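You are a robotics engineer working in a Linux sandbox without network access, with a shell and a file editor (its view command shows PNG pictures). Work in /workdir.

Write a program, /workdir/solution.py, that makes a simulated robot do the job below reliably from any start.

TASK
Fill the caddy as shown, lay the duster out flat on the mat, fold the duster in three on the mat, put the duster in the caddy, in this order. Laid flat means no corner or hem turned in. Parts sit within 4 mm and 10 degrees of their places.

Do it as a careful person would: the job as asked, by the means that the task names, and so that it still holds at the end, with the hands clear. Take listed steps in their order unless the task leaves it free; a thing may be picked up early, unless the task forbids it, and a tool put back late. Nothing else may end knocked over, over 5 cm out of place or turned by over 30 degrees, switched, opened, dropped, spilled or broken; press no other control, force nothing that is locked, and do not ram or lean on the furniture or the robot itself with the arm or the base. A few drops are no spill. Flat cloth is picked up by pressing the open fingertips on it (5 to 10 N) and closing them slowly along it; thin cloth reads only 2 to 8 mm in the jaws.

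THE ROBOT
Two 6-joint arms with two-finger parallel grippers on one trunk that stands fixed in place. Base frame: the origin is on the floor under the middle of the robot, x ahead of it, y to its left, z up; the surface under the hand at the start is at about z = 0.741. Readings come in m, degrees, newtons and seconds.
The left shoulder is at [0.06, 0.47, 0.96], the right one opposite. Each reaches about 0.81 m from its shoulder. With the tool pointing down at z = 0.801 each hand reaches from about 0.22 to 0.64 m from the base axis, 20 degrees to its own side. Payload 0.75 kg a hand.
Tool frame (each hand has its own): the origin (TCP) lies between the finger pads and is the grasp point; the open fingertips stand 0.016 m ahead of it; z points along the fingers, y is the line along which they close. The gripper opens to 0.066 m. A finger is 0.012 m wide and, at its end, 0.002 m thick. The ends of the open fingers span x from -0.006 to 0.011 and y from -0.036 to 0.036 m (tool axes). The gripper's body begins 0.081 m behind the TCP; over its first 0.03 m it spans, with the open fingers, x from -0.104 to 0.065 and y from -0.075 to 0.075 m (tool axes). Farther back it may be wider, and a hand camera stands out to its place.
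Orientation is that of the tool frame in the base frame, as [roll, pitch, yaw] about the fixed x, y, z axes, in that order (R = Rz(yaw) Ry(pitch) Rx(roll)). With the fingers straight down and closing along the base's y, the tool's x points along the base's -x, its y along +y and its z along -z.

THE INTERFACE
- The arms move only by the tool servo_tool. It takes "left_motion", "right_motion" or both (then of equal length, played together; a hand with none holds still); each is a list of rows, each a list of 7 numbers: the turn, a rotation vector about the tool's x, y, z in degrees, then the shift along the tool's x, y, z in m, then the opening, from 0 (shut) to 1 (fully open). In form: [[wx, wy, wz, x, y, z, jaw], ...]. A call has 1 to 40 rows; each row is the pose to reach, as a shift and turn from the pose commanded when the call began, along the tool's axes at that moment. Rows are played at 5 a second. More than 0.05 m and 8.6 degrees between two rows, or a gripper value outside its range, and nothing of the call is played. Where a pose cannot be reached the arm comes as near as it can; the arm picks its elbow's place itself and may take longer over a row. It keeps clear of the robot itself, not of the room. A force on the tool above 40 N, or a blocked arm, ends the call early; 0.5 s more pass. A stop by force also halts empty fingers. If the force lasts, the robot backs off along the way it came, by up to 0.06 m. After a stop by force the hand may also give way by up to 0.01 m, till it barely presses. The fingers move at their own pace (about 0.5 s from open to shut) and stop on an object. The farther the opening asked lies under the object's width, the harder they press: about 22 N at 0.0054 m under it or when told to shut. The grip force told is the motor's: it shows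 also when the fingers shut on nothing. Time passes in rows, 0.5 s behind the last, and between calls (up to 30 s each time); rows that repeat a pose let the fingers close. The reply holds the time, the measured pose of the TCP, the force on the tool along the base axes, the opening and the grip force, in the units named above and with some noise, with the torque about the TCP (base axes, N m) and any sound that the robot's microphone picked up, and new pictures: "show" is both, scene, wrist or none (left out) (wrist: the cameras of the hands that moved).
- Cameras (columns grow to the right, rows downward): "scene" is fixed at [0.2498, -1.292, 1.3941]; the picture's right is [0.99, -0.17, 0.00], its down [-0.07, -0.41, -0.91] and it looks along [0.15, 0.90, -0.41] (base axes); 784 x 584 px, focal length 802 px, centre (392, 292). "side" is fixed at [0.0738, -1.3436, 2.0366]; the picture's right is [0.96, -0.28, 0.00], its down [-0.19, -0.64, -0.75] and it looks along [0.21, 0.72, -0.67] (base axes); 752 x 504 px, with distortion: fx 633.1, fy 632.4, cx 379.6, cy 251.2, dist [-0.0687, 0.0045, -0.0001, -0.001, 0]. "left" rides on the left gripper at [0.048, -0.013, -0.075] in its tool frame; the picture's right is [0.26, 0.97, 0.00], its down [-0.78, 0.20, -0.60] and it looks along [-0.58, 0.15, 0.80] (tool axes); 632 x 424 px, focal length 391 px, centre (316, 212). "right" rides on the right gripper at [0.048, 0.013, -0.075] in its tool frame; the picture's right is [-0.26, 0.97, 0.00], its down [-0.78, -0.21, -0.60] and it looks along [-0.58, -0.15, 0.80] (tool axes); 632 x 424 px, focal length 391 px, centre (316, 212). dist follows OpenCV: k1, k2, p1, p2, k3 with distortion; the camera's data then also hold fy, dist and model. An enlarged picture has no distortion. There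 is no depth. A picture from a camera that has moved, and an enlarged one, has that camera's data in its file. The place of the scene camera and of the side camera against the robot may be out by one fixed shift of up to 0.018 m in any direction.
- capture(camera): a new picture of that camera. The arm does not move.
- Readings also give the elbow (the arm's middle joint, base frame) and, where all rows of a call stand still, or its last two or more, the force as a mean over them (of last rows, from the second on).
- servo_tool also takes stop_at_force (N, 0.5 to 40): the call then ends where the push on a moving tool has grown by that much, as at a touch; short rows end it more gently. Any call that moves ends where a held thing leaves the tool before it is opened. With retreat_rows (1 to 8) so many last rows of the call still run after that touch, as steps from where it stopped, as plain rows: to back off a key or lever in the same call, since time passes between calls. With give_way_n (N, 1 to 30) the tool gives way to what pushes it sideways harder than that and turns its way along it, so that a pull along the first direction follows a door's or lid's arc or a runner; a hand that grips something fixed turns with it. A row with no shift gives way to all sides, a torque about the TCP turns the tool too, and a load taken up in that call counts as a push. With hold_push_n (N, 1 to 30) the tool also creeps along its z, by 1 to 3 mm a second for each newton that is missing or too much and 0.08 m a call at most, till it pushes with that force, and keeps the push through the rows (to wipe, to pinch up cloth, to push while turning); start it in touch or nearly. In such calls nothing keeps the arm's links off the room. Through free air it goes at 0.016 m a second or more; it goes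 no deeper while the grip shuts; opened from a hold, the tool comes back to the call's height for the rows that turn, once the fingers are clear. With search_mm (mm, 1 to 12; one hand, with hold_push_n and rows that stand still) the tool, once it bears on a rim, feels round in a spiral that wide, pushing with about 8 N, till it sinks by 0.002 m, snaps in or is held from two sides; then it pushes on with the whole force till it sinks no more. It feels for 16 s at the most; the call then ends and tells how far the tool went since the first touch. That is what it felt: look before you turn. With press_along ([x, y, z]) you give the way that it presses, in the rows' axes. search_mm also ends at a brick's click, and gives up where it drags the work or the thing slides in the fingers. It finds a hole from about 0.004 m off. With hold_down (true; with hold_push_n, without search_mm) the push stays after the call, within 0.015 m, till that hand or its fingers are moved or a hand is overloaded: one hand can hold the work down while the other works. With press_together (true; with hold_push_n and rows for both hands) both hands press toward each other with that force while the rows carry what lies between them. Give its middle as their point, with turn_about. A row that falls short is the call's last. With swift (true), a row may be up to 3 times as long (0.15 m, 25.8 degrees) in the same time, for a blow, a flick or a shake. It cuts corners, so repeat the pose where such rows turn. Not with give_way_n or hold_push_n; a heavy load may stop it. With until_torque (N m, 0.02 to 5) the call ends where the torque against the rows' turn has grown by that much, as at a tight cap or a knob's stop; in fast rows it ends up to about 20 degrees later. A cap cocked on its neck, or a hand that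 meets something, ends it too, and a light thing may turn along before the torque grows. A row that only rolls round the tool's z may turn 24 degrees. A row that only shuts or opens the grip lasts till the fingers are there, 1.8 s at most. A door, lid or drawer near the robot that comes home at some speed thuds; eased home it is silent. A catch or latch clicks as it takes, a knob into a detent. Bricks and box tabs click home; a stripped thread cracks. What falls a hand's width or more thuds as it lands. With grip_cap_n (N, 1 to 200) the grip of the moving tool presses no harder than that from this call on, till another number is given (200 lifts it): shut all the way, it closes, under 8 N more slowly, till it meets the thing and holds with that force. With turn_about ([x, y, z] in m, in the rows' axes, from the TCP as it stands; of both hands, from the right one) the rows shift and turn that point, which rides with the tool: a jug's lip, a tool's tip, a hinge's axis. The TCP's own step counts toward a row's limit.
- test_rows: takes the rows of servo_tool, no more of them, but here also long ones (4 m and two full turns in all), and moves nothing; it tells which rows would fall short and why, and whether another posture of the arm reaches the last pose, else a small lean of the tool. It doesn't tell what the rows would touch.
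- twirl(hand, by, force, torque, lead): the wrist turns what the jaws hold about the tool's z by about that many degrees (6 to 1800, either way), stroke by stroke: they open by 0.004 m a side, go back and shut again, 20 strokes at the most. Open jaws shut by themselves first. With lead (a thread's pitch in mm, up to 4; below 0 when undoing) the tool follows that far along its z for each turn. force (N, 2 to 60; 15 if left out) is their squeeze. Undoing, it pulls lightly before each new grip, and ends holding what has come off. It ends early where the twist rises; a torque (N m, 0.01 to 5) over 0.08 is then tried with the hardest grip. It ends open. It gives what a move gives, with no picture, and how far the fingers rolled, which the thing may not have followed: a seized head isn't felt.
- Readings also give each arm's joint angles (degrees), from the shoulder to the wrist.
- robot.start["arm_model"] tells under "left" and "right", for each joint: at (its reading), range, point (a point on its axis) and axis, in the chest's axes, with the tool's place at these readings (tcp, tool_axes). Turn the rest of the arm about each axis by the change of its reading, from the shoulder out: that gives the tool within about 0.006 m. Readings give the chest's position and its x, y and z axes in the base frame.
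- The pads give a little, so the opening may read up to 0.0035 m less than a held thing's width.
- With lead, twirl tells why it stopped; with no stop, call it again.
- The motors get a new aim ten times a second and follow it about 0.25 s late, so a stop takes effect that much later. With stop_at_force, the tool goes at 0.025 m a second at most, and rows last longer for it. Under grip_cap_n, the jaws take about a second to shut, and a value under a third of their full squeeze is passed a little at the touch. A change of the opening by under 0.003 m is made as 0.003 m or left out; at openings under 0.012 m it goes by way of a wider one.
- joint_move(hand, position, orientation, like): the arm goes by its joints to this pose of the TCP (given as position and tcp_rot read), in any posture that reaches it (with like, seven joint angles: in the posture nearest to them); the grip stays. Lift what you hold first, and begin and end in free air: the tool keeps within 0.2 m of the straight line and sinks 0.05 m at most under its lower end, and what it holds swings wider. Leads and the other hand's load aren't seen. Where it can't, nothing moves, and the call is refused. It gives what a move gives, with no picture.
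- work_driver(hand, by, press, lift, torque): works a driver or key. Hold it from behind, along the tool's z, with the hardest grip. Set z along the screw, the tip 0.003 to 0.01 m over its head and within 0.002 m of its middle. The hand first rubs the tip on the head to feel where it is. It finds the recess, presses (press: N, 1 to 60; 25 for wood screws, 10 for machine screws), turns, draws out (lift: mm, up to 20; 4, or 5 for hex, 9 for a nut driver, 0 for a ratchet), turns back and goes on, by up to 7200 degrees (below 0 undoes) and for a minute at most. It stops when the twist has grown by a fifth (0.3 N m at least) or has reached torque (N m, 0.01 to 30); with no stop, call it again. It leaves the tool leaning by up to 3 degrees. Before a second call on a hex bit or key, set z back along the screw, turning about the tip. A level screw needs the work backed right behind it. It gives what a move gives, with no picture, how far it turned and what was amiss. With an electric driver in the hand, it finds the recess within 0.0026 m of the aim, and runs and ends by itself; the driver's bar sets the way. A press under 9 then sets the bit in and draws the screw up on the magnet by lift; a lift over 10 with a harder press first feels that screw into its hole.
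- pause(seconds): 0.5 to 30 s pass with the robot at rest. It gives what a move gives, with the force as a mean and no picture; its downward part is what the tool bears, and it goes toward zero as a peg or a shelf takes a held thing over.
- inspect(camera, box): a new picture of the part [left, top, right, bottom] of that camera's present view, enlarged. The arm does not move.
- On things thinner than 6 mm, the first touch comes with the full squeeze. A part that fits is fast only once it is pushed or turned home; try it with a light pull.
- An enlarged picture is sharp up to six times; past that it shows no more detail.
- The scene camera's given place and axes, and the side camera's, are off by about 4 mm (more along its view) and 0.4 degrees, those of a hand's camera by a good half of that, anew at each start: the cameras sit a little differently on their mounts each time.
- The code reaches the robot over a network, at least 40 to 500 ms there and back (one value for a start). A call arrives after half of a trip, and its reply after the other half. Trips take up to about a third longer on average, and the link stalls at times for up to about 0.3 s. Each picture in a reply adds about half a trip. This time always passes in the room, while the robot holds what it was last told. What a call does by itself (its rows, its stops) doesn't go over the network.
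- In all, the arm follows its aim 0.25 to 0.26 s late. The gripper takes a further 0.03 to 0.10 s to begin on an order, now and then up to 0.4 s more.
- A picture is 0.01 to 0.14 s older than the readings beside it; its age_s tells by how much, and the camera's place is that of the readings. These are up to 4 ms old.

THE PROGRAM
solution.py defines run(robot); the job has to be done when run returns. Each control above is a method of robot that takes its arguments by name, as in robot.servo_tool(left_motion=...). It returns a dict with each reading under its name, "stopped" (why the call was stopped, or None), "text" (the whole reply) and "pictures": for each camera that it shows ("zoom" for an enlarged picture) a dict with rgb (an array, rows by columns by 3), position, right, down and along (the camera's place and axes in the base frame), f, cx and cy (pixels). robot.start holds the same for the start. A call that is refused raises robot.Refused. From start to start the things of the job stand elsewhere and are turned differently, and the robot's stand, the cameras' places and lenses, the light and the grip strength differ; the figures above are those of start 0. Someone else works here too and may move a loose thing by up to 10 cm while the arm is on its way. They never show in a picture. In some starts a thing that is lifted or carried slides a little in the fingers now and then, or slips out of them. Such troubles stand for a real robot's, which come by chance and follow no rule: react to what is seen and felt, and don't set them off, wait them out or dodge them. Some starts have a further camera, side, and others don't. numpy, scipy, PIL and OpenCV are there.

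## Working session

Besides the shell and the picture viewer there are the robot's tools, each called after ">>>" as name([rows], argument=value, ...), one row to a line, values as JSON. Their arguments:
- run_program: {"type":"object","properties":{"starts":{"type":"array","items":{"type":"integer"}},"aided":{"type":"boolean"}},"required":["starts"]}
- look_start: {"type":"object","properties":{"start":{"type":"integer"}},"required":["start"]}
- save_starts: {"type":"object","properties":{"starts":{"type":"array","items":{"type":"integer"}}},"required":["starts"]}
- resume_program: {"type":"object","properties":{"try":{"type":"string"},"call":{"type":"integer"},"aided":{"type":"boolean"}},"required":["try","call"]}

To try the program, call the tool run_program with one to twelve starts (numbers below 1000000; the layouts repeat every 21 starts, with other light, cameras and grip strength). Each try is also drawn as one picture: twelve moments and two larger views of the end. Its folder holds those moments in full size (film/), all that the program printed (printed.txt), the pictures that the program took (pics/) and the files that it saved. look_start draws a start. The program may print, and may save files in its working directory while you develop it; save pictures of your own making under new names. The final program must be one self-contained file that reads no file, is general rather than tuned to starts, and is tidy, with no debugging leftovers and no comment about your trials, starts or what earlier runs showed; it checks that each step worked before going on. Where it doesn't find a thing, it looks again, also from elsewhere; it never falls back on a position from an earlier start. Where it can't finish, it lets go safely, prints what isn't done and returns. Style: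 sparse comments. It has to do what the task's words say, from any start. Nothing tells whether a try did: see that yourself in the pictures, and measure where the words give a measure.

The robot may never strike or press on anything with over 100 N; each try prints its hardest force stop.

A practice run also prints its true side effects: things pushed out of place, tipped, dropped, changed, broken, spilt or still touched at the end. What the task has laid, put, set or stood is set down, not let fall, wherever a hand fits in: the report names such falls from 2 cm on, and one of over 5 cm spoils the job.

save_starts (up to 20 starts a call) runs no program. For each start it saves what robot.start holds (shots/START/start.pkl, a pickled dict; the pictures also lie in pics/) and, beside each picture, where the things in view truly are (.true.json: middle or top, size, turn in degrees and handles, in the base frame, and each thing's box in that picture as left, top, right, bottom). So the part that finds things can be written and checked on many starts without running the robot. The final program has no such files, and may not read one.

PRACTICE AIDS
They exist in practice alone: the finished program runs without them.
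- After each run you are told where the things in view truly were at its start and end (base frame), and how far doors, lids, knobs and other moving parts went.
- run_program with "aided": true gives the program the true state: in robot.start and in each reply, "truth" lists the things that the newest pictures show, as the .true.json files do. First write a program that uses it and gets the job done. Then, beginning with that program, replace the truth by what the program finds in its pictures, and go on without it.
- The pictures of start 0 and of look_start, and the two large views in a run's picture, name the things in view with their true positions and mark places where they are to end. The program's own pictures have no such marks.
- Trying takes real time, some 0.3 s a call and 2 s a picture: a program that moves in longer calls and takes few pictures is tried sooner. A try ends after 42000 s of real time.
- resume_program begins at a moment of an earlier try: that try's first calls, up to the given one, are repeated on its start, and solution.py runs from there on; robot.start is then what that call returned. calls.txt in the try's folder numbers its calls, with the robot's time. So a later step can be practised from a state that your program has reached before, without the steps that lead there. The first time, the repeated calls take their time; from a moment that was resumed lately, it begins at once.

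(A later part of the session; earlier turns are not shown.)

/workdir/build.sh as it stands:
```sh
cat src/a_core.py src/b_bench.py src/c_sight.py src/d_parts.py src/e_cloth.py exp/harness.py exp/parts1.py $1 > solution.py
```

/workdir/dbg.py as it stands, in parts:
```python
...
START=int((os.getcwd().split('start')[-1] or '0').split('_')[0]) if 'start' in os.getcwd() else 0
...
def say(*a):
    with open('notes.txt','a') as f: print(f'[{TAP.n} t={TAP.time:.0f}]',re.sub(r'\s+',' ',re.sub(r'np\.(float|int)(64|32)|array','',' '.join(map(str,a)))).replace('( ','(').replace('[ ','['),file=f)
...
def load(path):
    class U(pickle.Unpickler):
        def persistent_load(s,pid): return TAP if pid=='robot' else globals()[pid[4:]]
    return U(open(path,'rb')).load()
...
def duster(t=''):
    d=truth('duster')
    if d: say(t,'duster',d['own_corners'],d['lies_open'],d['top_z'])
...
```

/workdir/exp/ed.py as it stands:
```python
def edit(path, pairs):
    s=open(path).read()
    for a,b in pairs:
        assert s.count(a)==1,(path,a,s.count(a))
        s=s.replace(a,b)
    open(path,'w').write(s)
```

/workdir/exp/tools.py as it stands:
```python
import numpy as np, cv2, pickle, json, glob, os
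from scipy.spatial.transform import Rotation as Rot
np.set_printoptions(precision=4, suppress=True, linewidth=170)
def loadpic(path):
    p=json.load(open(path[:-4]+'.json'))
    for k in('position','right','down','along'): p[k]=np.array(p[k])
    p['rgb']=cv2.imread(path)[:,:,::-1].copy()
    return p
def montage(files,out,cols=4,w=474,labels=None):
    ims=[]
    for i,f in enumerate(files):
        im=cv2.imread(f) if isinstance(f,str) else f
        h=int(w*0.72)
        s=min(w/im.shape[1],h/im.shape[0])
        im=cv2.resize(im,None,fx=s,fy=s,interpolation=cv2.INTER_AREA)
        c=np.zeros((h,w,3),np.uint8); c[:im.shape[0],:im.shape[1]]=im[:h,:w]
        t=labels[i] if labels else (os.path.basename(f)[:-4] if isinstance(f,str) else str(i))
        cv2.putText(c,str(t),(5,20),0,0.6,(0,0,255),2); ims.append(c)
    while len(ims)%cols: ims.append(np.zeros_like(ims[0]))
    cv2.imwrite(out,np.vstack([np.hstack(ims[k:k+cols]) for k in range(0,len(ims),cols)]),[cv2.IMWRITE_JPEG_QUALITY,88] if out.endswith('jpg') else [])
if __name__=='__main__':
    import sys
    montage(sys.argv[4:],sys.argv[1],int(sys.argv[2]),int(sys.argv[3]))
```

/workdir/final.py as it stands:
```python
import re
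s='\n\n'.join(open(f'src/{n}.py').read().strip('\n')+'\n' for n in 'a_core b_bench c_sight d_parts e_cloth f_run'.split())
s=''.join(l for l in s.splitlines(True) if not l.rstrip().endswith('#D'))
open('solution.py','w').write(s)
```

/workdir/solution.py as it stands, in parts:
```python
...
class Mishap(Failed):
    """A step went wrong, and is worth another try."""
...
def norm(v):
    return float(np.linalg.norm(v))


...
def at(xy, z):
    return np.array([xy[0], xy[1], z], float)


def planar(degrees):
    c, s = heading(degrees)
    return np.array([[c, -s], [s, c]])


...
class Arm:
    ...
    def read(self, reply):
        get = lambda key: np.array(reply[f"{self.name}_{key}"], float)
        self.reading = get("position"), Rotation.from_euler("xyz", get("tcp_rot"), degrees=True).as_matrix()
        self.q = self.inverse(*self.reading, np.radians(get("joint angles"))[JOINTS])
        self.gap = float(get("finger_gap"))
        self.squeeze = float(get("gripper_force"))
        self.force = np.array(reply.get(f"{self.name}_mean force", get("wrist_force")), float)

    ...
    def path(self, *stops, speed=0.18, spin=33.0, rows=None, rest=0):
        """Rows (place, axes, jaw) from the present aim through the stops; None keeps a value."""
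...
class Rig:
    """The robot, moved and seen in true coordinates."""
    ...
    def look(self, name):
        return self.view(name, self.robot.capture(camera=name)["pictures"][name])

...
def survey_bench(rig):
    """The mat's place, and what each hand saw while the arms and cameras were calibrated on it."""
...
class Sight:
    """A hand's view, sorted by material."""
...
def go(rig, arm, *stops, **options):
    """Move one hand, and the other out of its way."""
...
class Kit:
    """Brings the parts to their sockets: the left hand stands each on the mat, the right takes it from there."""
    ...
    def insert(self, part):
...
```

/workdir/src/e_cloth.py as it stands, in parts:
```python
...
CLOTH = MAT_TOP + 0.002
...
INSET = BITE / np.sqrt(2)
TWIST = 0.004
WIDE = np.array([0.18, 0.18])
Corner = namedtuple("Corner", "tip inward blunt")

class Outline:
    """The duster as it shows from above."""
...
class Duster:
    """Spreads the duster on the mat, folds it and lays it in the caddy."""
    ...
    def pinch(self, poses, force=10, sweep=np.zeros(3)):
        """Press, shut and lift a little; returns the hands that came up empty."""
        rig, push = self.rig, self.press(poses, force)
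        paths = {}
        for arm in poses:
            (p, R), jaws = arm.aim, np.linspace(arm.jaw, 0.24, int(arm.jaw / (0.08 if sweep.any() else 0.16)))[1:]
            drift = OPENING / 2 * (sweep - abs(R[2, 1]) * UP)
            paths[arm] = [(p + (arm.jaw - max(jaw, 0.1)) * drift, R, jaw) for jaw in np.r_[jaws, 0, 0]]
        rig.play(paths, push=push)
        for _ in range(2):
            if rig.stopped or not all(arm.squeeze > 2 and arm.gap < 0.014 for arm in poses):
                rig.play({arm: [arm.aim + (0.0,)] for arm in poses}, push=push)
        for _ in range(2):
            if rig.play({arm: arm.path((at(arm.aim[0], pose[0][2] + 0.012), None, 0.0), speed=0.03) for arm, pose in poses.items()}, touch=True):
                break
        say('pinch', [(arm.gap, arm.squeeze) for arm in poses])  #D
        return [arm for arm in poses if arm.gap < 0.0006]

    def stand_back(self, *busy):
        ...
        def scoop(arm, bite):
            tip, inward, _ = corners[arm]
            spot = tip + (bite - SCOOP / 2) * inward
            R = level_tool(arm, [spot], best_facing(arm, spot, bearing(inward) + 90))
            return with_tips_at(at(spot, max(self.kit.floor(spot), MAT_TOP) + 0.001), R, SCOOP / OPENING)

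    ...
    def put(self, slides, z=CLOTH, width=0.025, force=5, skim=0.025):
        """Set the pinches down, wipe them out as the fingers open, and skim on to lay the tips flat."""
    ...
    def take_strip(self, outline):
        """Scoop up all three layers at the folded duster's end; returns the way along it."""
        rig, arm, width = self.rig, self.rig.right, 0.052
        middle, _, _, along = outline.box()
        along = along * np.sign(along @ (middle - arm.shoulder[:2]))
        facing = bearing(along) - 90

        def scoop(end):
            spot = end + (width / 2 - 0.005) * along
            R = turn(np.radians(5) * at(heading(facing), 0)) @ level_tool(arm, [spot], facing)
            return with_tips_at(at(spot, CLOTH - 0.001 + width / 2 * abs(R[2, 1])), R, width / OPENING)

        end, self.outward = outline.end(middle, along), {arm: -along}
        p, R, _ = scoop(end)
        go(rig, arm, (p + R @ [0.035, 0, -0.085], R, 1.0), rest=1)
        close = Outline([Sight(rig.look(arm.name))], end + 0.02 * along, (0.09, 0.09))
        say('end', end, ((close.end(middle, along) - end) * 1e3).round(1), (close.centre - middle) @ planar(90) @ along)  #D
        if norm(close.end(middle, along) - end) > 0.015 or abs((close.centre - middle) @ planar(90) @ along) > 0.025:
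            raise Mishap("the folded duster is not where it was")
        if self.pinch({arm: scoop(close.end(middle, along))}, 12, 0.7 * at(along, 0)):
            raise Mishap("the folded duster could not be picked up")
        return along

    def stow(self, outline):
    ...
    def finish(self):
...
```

```bash
cd /workdir && python - <<'EOF'
import sys; sys.path.insert(0,'exp')
from ed import edit
edit('src/e_cloth.py',[
("""TWIST = 0.004
""","""TWIST = 0.004
ONE_LAYER, THREE_LAYERS = 0.0006, 0.00215
"""),
("""        return [arm for arm in poses if arm.gap < 0.0006]
""","""        return [arm for arm in poses if arm.gap < ONE_LAYER]
"""),
("""        p, R, _ = scoop(end)
        go(rig, arm, (p + R @ [0.035, 0, -0.085], R, 1.0), rest=1)
        close = Outline([Sight(rig.look(arm.name))], end + 0.02 * along, (0.09, 0.09))
        say('end', end, ((close.end(middle, along) - end) * 1e3).round(1), (close.centre - middle) @ planar(90) @ along)  #D
        if norm(close.end(middle, along) - end) > 0.015 or abs((close.centre - middle) @ planar(90) @ along) > 0.025:
            raise Mishap("the folded duster is not where it was")
        if self.pinch({arm: scoop(close.end(middle, along))}, 12, 0.7 * at(along, 0)):
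            raise Mishap("the folded duster could not be picked up")
        return along
""","""        for least, slack in ((THREE_LAYERS, 0.015), (THREE_LAYERS, 0.03), (ONE_LAYER, 0.03)):
            least = 1 if slack == 0.015 and V.get('force') else least  #D
            p, R, _ = scoop(end)
            go(rig, arm, (p + R @ [0.035, 0, -0.085], R, 1.0), rest=1)
            close = Outline([Sight(rig.look(arm.name))], end + 0.02 * along, (0.09, 0.09))
            duster()  #D
            say('end', end, ((close.end(middle, along) - end) * 1e3).round(1), (close.centre - middle) @ planar(90) @ along)  #D
            if norm(close.end(middle, along) - end) > slack or abs((close.centre - middle) @ planar(90) @ along) > 0.025:
                raise Mishap("the folded duster is not where it was")
            end = close.end(middle, along)
            self.pinch({arm: scoop(end)}, 12, 0.7 * at(along, 0))
            if arm.gap > least:
                return along
            self.put({arm: -0.025 * along}, z=CLOTH + 0.002, force=3)
        raise Mishap("the folded duster could not be picked up")
"""),
])
EOF
cat > exp/e22.py <<'EOF'
V=dict(force=1)
def main(robot):
    rig=Rig(robot); kit=Kit(rig,*survey_bench(rig)); D=Duster(rig,kit)
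    try: D.finish(); print('done')
    except Failed as e: say('FAILED',e); print(e)
    say('caddy',kit.tray)
EOF
cat > exp/e23.py <<'EOF'
V=dict(force=1)
def main(robot):
    import glob
    src={180:'031',182:'031',127:'020',150:'022',148:'022'}.get(START,'031')
    rig,kit,D=load(sorted(glob.glob(f'/workdir/runs/{src}_start{START}/ck_folded*'))[-1]); rig.robot=robot
    for k,v in dict(slides=0,nudges=0,tucks=0,setbacks=0,spreads=0).items(): D.__dict__.setdefault(k,v)
    try: D.finish(); print('done')
    except Failed as e: say('FAILED',e); print(e)
    say('caddy',kit.tray)
EOF
sh build.sh exp/e23.py && python -c "import ast;ast.parse(open('solution.py').read())" && sed -n '309,313p' runs/031_start182/calls.txt
```

```text
309 412.0 s servo_tool
310 413.2 s servo_tool
311 414.4 s servo_tool
312 418.1 s servo_tool
313 418.2 s capture
```

>>> resume_program(try="031_start182", call=311, aided=true)

```text
start 182: the program ran to its end; ended at 475 s after 36 calls; force stops 0; side effects: none; picture: runs/035_start182/film.png
truly, at the start (base frame, m): caddy middle [0.474, -0.299, 0.755], turned -87.0 degrees; beeswax tin middle [0.358, 0.489, 0.757], turned 173.0 degrees; cork rubbing block middle [0.342, 0.376, 0.758], turned 51.0 degrees; pale filler stick middle [0.287, 0.411, 0.765], turned 59.0 degrees; dark filler stick middle [0.409, 0.349, 0.765], turned 46.0 degrees; small oil bottle middle [0.467, 0.378, 0.782], turned 31.0 degrees; duster middle [0.58, 0.361, 0.742], its own corners [[0.425, 0.493, 0.741], [0.446, 0.22, 0.745], [0.727, 0.233, 0.744], [0.705, 0.508, 0.741]], 100% lying open; mat top [0.49, 0.065, 0.743], turned -90.0 degrees; caddy top [0.476, -0.331, 0.746], turned -87.0 degrees
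truly, at the end (base frame, m): caddy middle [0.469, -0.307, 0.755], turned -84.0 degrees; beeswax tin middle [0.343, -0.252, 0.771], turned 58.0 degrees; cork rubbing block middle [0.411, -0.245, 0.772], turned -86.0 degrees; pale filler stick middle [0.467, -0.239, 0.779], turned -39.0 degrees; dark filler stick middle [0.516, -0.234, 0.779], turned -46.0 degrees; small oil bottle middle [0.58, -0.228, 0.795], turned -65.0 degrees; duster middle [0.471, -0.336, 0.751], its own corners [[0.587, -0.269, 0.758], [0.343, -0.318, 0.764], [0.344, -0.388, 0.757], [0.593, -0.364, 0.747]], 34% lying open; mat top [0.49, 0.065, 0.743], turned -90.0 degrees; caddy top [0.472, -0.339, 0.746], turned -84.0 degrees; forked post middle [0.38, -0.511, 0.75], turned 0.0 degrees; model slat middle [0.548, -0.45, 0.745], turned 0.0 degrees; crest rail middle [0.548, -0.506, 0.747], turned 0.0 degrees; cherry plank middle [0.548, -0.56, 0.752], turned 0.0 degrees; model leg middle [0.36, -0.617, 0.768], turned -93.0 degrees
done
```

```bash
cd /workdir && cut -c1-220 runs/035_start182/notes.txt; ls runs/035_start182/pics; cmp solution.py final_032.py
```

```text
[0 t=414] view left 2.0
[0 t=414] view right 1.7
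[3 t=418] see 0.344 1.0 [0.2987 0.1013] 14 15 [([0.457, -0.136]), ([0.542, -0.13 ]), ([0.52 , 0.165]), ([0.442, 0.148])]
[3 t=418]  duster [[0.44, 0.145, 0.754], [0.459, -0.111, 0.755], [0.548, -0.124, 0.744], [0.528, 0.156, 0.744]] 0.37 0.762
[3 t=418] view right 4.1
[5 t=423] caddy 0.61 [0.4676 -0.3084 0.77 5.5 ] [0.4676 -0.3084 0.77 5.5 ]
[7 t=426]  duster [[0.44, 0.145, 0.754], [0.459, -0.111, 0.755], [0.548, -0.124, 0.744], [0.528, 0.156, 0.744]] 0.37 0.762
[7 t=426] end [0.5032 -0.1302] [-0.1 1.1] 0.0031423530850486175
[12 t=434] pinch [(0.002, 26.0)]
[18 t=440]  duster [[0.442, 0.124, 0.757], [0.464, -0.129, 0.757], [0.549, -0.141, 0.744], [0.529, 0.138, 0.744]] 0.36 0.762
[18 t=440] end [0.5032 -0.129 ] [0.9 -15.9] 0.0015168226913593221
[23 t=448] pinch [(0.0027, 25.7)]
[24 t=448] carried [(0.0027, ([1., 0., -7.]))]
[26 t=448] raised duster [[0.442, 0.125, 0.757], [0.48, -0.07, 0.817], [0.534, -0.1, 0.812], [0.529, 0.138, 0.744]] 0.3 0.823
[27 t=452] carried [(0.0027, ([-2., -0., -8.]))]
[28 t=459] carried [(0.0027, ([-21., -5., -8.]))]
[29 t=459] above duster [[0.639, -0.261, 0.817], [0.646, -0.31, 1.077], [0.632, -0.365, 1.058], [0.631, -0.35, 0.787]] 0.07 1.077
[30 t=466] carried [(0.0027, ([4., 1., 5.]))]
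[31 t=466] down duster [[0.595, -0.27, 0.76], [0.386, -0.326, 0.786], [0.37, -0.387, 0.773], [0.598, -0.365, 0.748]] 0.32 0.786
[34 t=470] view right 4.1
[36 t=474] caddy 0.63 [0.4676 -0.3084 0.77 5.4 ] [0.4676 -0.3084 0.77 5.5 ]
[36 t=474] tray 0.28 [-0.134 -0.0386] [0.131 0.0585] 1.0
[36 t=474]  duster [[0.587, -0.269, 0.758], [0.343, -0.318, 0.764], [0.344, -0.388, 0.757], [0.593, -0.364, 0.747]] 0.34 0.766
[36 t=474] caddy [0.4706 -0.3402 0.77 5.4 ]
[36 t=474] end
355_left.json
355_left.png
356_right.json
356_right.png
358_right.json
358_right.png
360_right.json
360_right.png
371_right.json
371_right.png
379_scene.json
379_scene.png
380_zoom.json
380_zoom.png
383_zoom.json
383_zoom.png
385_zoom.json
385_zoom.png
391_right.json
391_right.png
solution.py final_032.py differ: byte 15983, line 376
```

```bash
cd /workdir && python exp/tools.py /tmp/m.png 3 520 runs/035_start182/pics/360_right.png runs/035_start182/pics/371_right.png runs/035_start182/pics/380_zoom.png runs/035_start182/pics/383_zoom.png runs/035_start182/pics/385_zoom.png runs/035_start182/pics/391_right.png
```

```text
(no output)
```

View /tmp/m.png

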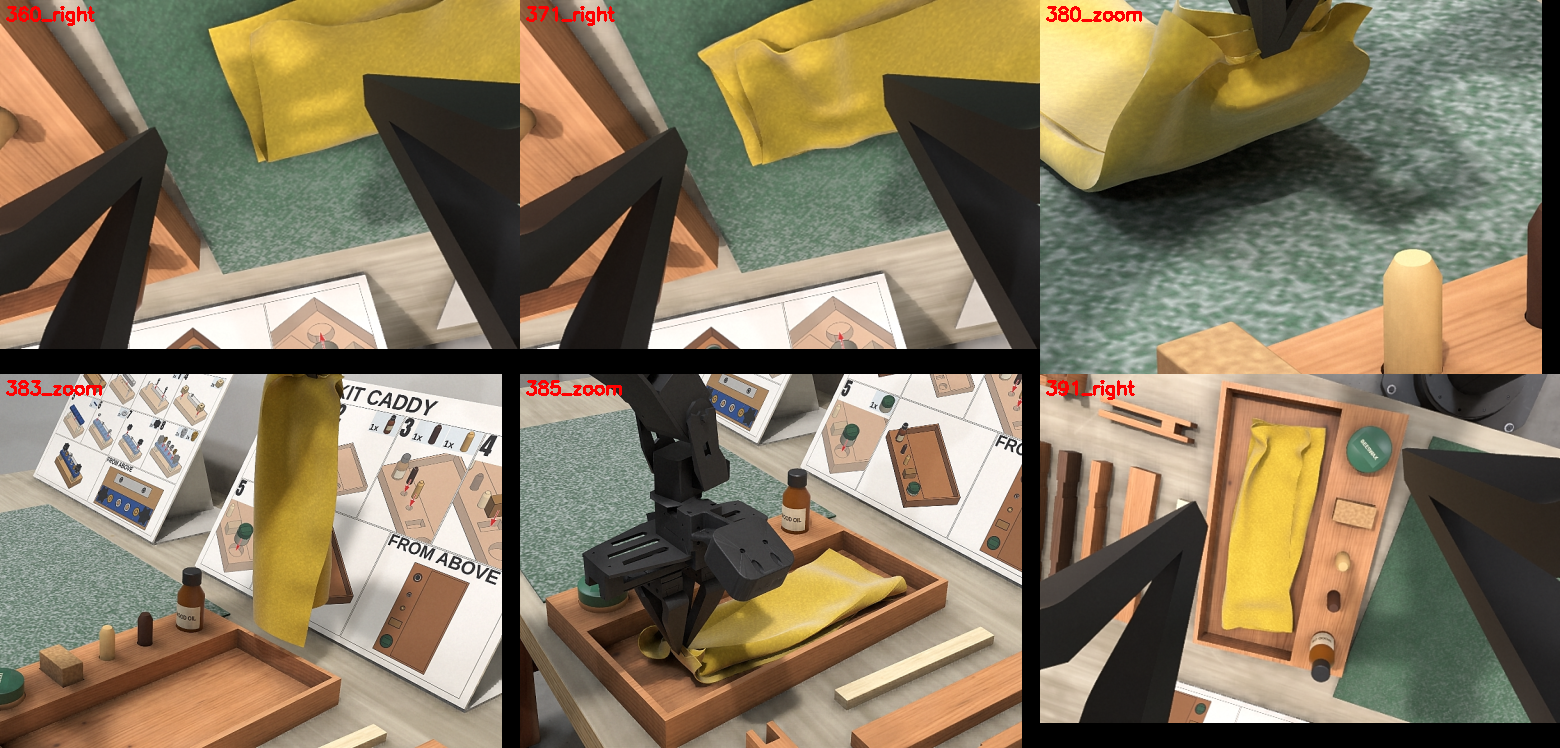

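```bash
cd /workdir && python - <<'EOF'
import sys; sys.path.insert(0,'exp')
from ed import edit
edit('src/e_cloth.py',[
("""        for least, slack in ((THREE_LAYERS, 0.015), (THREE_LAYERS, 0.03), (ONE_LAYER, 0.03)):
""","""        # Too thin a pinch has missed the lowest layer; it is laid back and taken anew.
        for least, slack in ((THREE_LAYERS, 0.015), (ONE_LAYER, 0.03)):
"""),
("""            self.put({arm: -0.025 * along}, z=CLOTH + 0.002, force=3)
""","""            self.put({arm: -0.025 * along}, z=CLOTH + 0.002, force=3, skim=0.01)
"""),
])
EOF
sh build.sh exp/e23.py && python -c "import ast;ast.parse(open('solution.py').read())"
```

```text
(no output)
```

>>> resume_program(try="020_start127", call=115, aided=true)

```text
start 127: the program ran to its end; ended at 253 s after 36 calls; force stops 0; side effects: none; picture: runs/036_start127/film.png
truly, at the start (base frame, m): caddy middle [0.428, -0.366, 0.755], turned -91.0 degrees; beeswax tin middle [0.372, 0.317, 0.757], turned -152.0 degrees; cork rubbing block middle [0.358, 0.399, 0.758], turned 89.0 degrees; pale filler stick middle [0.318, 0.439, 0.765], turned 110.0 degrees; dark filler stick middle [0.273, 0.319, 0.765], turned -7.0 degrees; small oil bottle middle [0.281, 0.382, 0.781], turned -141.0 degrees; duster middle [0.534, 0.378, 0.752], its own corners [[0.413, 0.481, 0.741], [0.462, 0.26, 0.746], [0.633, 0.311, 0.742], [0.626, 0.48, 0.742]], 51% lying open; mat top [0.44, 0.015, 0.743], turned -90.0 degrees; caddy top [0.428, -0.398, 0.746], turned -91.0 degrees
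truly, at the end (base frame, m): caddy middle [0.428, -0.366, 0.755], turned -91.0 degrees; beeswax tin middle [0.372, 0.317, 0.757], turned -152.0 degrees; cork rubbing block middle [0.358, 0.399, 0.758], turned 89.0 degrees; pale filler stick middle [0.318, 0.439, 0.765], turned 110.0 degrees; dark filler stick middle [0.273, 0.319, 0.765], turned -7.0 degrees; small oil bottle middle [0.281, 0.382, 0.781], turned -141.0 degrees; duster middle [0.41, -0.405, 0.752], its own corners [[0.555, -0.381, 0.759], [0.295, -0.347, 0.764], [0.29, -0.438, 0.751], [0.535, -0.457, 0.748]], 35% lying open; mat top [0.44, 0.015, 0.743], turned -90.0 degrees; caddy top [0.428, -0.398, 0.746], turned -91.0 degrees; forked post middle [0.33, -0.561, 0.75], turned 0.0 degrees; model slat middle [0.498, -0.5, 0.745], turned 0.0 degrees; crest rail middle [0.498, -0.556, 0.747], turned 0.0 degrees; cherry plank middle [0.498, -0.61, 0.752], turned 0.0 degrees; model leg middle [0.31, -0.667, 0.768], turned -93.0 degrees; leaflet middle [0.732, -0.305, 0.873], turned -93.0 degrees
done
```

>>> resume_program(try="031_start180", call=397, aided=true)

```text
start 180: the program ran to its end; ended at 633 s after 36 calls; force stops 0; side effects: none; picture: runs/037_start180/film.png
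truly, at the start (base frame, m): caddy middle [0.506, -0.424, 0.755], turned -90.0 degrees; beeswax tin middle [0.355, 0.363, 0.757], turned 80.0 degrees; cork rubbing block middle [0.468, 0.261, 0.758], turned 168.0 degrees; pale filler stick middle [0.414, 0.259, 0.765], turned 51.0 degrees; dark filler stick middle [0.309, 0.265, 0.765], turned -168.0 degrees; small oil bottle middle [0.43, 0.333, 0.781], turned 8.0 degrees; duster middle [0.584, 0.328, 0.752], its own corners [[0.463, 0.431, 0.741], [0.512, 0.211, 0.746], [0.683, 0.261, 0.742], [0.676, 0.43, 0.742]], 51% lying open; mat top [0.49, -0.035, 0.743], turned -90.0 degrees; caddy top [0.506, -0.456, 0.746], turned -90.0 degrees
truly, at the end (base frame, m): caddy middle [0.499, -0.433, 0.755], turned -88.0 degrees; beeswax tin middle [0.377, -0.369, 0.771], turned -9.0 degrees; cork rubbing block middle [0.445, -0.366, 0.772], turned 92.0 degrees; pale filler stick middle [0.5, -0.364, 0.779], turned 92.0 degrees; dark filler stick middle [0.55, -0.363, 0.779], turned 115.0 degrees; small oil bottle middle [0.615, -0.361, 0.795], turned -104.0 degrees; duster middle [0.488, -0.469, 0.753], its own corners [[0.629, -0.426, 0.75], [0.362, -0.424, 0.771], [0.36, -0.481, 0.749], [0.608, -0.456, 0.747]], 33% lying open; mat top [0.49, -0.035, 0.743], turned -90.0 degrees; caddy top [0.5, -0.465, 0.746], turned -88.0 degrees; forked post middle [0.38, -0.611, 0.75], turned 0.0 degrees; model slat middle [0.548, -0.55, 0.745], turned 0.0 degrees; crest rail middle [0.548, -0.606, 0.747], turned 0.0 degrees; model leg middle [0.36, -0.717, 0.768], turned -93.0 degrees; cherry plank middle [0.548, -0.66, 0.752], turned 0.0 degrees; dark plank middle [0.548, -0.703, 0.752], turned 0.0 degrees
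done
```

>>> resume_program(try="022_start150", call=310, aided=true)

```text
start 150: the program ran to its end; ended at 443 s after 37 calls; force stops 0; side effects: none; picture: runs/038_start150/film.png
truly, at the start (base frame, m): caddy middle [0.426, -0.35, 0.755], turned -87.0 degrees; beeswax tin middle [0.327, 0.357, 0.757], turned -75.0 degrees; cork rubbing block middle [0.395, 0.435, 0.758], turned 137.0 degrees; pale filler stick middle [0.427, 0.337, 0.765], turned 91.0 degrees; dark filler stick middle [0.429, 0.278, 0.765], turned -4.0 degrees; small oil bottle middle [0.274, 0.291, 0.781], turned 145.0 degrees; duster middle [0.534, 0.378, 0.752], its own corners [[0.413, 0.481, 0.741], [0.462, 0.261, 0.746], [0.633, 0.311, 0.742], [0.626, 0.48, 0.742]], 51% lying open; mat top [0.44, 0.015, 0.743], turned -90.0 degrees; caddy top [0.427, -0.382, 0.746], turned -87.0 degrees
truly, at the end (base frame, m): caddy middle [0.418, -0.36, 0.755], turned -86.0 degrees; beeswax tin middle [0.293, -0.302, 0.771], turned -168.0 degrees; cork rubbing block middle [0.362, -0.295, 0.772], turned 93.0 degrees; pale filler stick middle [0.418, -0.291, 0.779], turned -5.0 degrees; dark filler stick middle [0.467, -0.288, 0.779], turned -93.0 degrees; small oil bottle middle [0.532, -0.283, 0.795], turned 68.0 degrees; duster middle [0.41, -0.389, 0.753], its own corners [[0.546, -0.327, 0.749], [0.283, -0.365, 0.76], [0.29, -0.451, 0.751], [0.481, -0.368, 0.76]], 33% lying open; mat top [0.44, 0.015, 0.743], turned -90.0 degrees; caddy top [0.421, -0.392, 0.746], turned -86.0 degrees; forked post middle [0.33, -0.561, 0.75], turned 0.0 degrees; model slat middle [0.498, -0.5, 0.745], turned 0.0 degrees; crest rail middle [0.498, -0.556, 0.747],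 turned 0.0 degrees; cherry plank middle [0.498, -0.61, 0.752], turned 0.0 degrees; model leg middle [0.31, -0.667, 0.768], turned -93.0 degrees
done
```

```bash
cd /workdir && cp final_032.py solution.py && for d in runs/036_* runs/037_* runs/038_*; do echo == $d; grep -v "view\|carried\|caddy\|down duster" $d/notes.txt | cut -c1-170; done
```

```text
== runs/036_start127
[3 t=197] see 0.358 1.0 [0.3024 0.1055] 17 20 [([0.446, -0.15 ]), ([0.54 , -0.143]), ([0.523, 0.146]), ([0.455, 0.151])]
[3 t=197]  duster [[0.448, 0.144, 0.757], [0.445, -0.126, 0.759], [0.54, -0.141, 0.745], [0.53, 0.138, 0.746]] 0.39 0.761
[7 t=205]  duster [[0.448, 0.144, 0.757], [0.445, -0.126, 0.759], [0.54, -0.141, 0.745], [0.53, 0.138, 0.746]] 0.39 0.761
[7 t=205] end [0.4956 -0.1478] [-0. 0.2] 0.005115841043184071
[13 t=213] pinch [(0.0025, 20.8)]
[19 t=219]  duster [[0.453, 0.113, 0.76], [0.447, -0.148, 0.767], [0.534, -0.154, 0.744], [0.535, 0.116, 0.745]] 0.37 0.767
[19 t=219] end [0.4956 -0.1476] [0.3 -15. ] 0.004942237239401684
[23 t=226] pinch [(0.0027, 20.6)]
[26 t=227] raised duster [[0.453, 0.112, 0.76], [0.448, -0.094, 0.819], [0.532, -0.113, 0.802], [0.535, 0.114, 0.746]] 0.31 0.829
[29 t=237] above duster [[0.609, -0.356, 0.806], [0.598, -0.363, 1.076], [0.576, -0.439, 1.047], [0.597, -0.454, 0.8]] 0.07 1.079
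[36 t=252] tray 0.286 [-0.1484 -0.0552] [0.1196 0.0492] 0.89
[36 t=252]  duster [[0.555, -0.381, 0.759], [0.295, -0.347, 0.764], [0.29, -0.438, 0.751], [0.535, -0.457, 0.748]] 0.35 0.78
[36 t=252] end
== runs/037_start180
[3 t=571] see 0.35 1.0 [0.2996 0.1014] 11 18 [([0.438, -0.147]), ([0.529, -0.155]), ([0.526, 0.142]), ([0.445, 0.136])]
[3 t=571]  duster [[0.45, 0.122, 0.753], [0.442, -0.146, 0.763], [0.528, -0.162, 0.744], [0.546, 0.118, 0.745]] 0.36 0.763
[7 t=580]  duster [[0.45, 0.122, 0.753], [0.442, -0.146, 0.763], [0.528, -0.162, 0.744], [0.546, 0.118, 0.745]] 0.36 0.763
[7 t=580] end [0.4844 -0.1533] [0.1 2.6] 0.0034507638949616555
[12 t=588] pinch [(0.0025, 22.8)]
[18 t=594]  duster [[0.449, 0.104, 0.757], [0.45, -0.164, 0.771], [0.522, -0.17, 0.757], [0.544, 0.102, 0.745]] 0.35 0.771
[18 t=594] end [0.4845 -0.1507] [-0.3 -9. ] 0.0017042877026809517
[23 t=603] pinch [(0.0025, 23.0)]
[26 t=604] raised duster [[0.449, 0.097, 0.761], [0.45, -0.117, 0.836], [0.525, -0.129, 0.822], [0.544, 0.098, 0.745]] 0.3 0.836
[29 t=616] above duster [[0.685, -0.409, 0.809], [0.65, -0.425, 1.078], [0.644, -0.497, 1.056], [0.65, -0.464, 0.786]] 0.08 1.078
[36 t=632] tray 0.277 [-0.1454 -0.0513] [0.1232 0.045 ] 1.0
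[36 t=632]  duster [[0.629, -0.426, 0.75], [0.362, -0.424, 0.771], [0.36, -0.481, 0.749], [0.608, -0.456, 0.747]] 0.33 0.771
[36 t=632] end
== runs/038_start150
[3 t=388] see 0.348 1.0 [0.2992 0.1022] 15 14 [([0.443, -0.144]), ([0.536, -0.14 ]), ([0.526, 0.148]), ([0.458, 0.147])]
[3 t=388]  duster [[0.456, 0.141, 0.76], [0.446, -0.127, 0.757], [0.539, -0.139, 0.748], [0.531, 0.141, 0.744]] 0.37 0.762
[7 t=395]  duster [[0.456, 0.141, 0.76], [0.446, -0.127, 0.757], [0.539, -0.139, 0.748], [0.531, 0.141, 0.744]] 0.37 0.762
[7 t=395] end [0.4927 -0.1469] [-0. 2.1] 0.0049697564323761935
[13 t=404] pinch [(0.0022, 24.9)]
[19 t=409]  duster [[0.455, 0.114, 0.76], [0.454, -0.157, 0.761], [0.539, -0.163, 0.747], [0.528, 0.116, 0.744]] 0.36 0.766
[19 t=409] end [0.4927 -0.1448] [0.3 -21.9] 0.0014536769481381735
[24 t=417] pinch [(0.0024, 21.5)]
[27 t=418] raised duster [[0.454, 0.114, 0.76], [0.474, -0.099, 0.832], [0.531, -0.115, 0.821], [0.528, 0.116, 0.744]] 0.31 0.832
[30 t=428] above duster [[0.613, -0.311, 0.812], [0.585, -0.364, 1.083], [0.583, -0.432, 1.053], [0.563, -0.384, 0.783]] 0.09 1.083
[37 t=443] tray 0.27 [-0.14 -0.0434] [0.13 0.055] 1.0
[37 t=443]  duster [[0.546, -0.327, 0.749], [0.283, -0.365, 0.76], [0.29, -0.451, 0.751], [0.481, -0.368, 0.76]] 0.33 0.77
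[37 t=443] end
```

```bash
cd /workdir && python final.py && cp solution.py final_039.py && diff final_032.py solution.py; python -m pyflakes solution.py 2>&1 | head; grep -n "say(\|dump(\|closeup(\|fault(\|truth\|V\.get\|open(" solution.py | head; python -c "import ast;ast.parse(open('solution.py').read());print('ok')"; rm -rf src_bak_039; cp -r src src_bak_039
```

```text
1437a1438
> ONE_LAYER, THREE_LAYERS = 0.0006, 0.00215
1618c1619
<         return [arm for arm in poses if arm.gap < 0.0006]
---
>         return [arm for arm in poses if arm.gap < ONE_LAYER]
1802,1809c1803,1815
<         p, R, _ = scoop(end)
<         go(rig, arm, (p + R @ [0.035, 0, -0.085], R, 1.0), rest=1)
<         close = Outline([Sight(rig.look(arm.name))], end + 0.02 * along, (0.09, 0.09))
<         if norm(close.end(middle, along) - end) > 0.015 or abs((close.centre - middle) @ planar(90) @ along) > 0.025:
<             raise Mishap("the folded duster is not where it was")
<         if self.pinch({arm: scoop(close.end(middle, along))}, 12, 0.7 * at(along, 0)):
<             raise Mishap("the folded duster could not be picked up")
<         return along
---
>         # Too thin a pinch has missed the lowest layer; it is laid back and taken anew.
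>         for least, slack in ((THREE_LAYERS, 0.015), (ONE_LAYER, 0.03)):
>             p, R, _ = scoop(end)
>             go(rig, arm, (p + R @ [0.035, 0, -0.085], R, 1.0), rest=1)
>             close = Outline([Sight(rig.look(arm.name))], end + 0.02 * along, (0.09, 0.09))
>             if norm(close.end(middle, along) - end) > slack or abs((close.centre - middle) @ planar(90) @ along) > 0.025:
>                 raise Mishap("the folded duster is not where it was")
>             end = close.end(middle, along)
>             self.pinch({arm: scoop(end)}, 12, 0.7 * at(along, 0))
>             if arm.gap > least:
>                 return along
>             self.put({arm: -0.025 * along}, z=CLOTH + 0.002, force=3, skim=0.01)
>         raise Mishap("the folded duster could not be picked up")
python3.13: No module named pyflakes
ok
```

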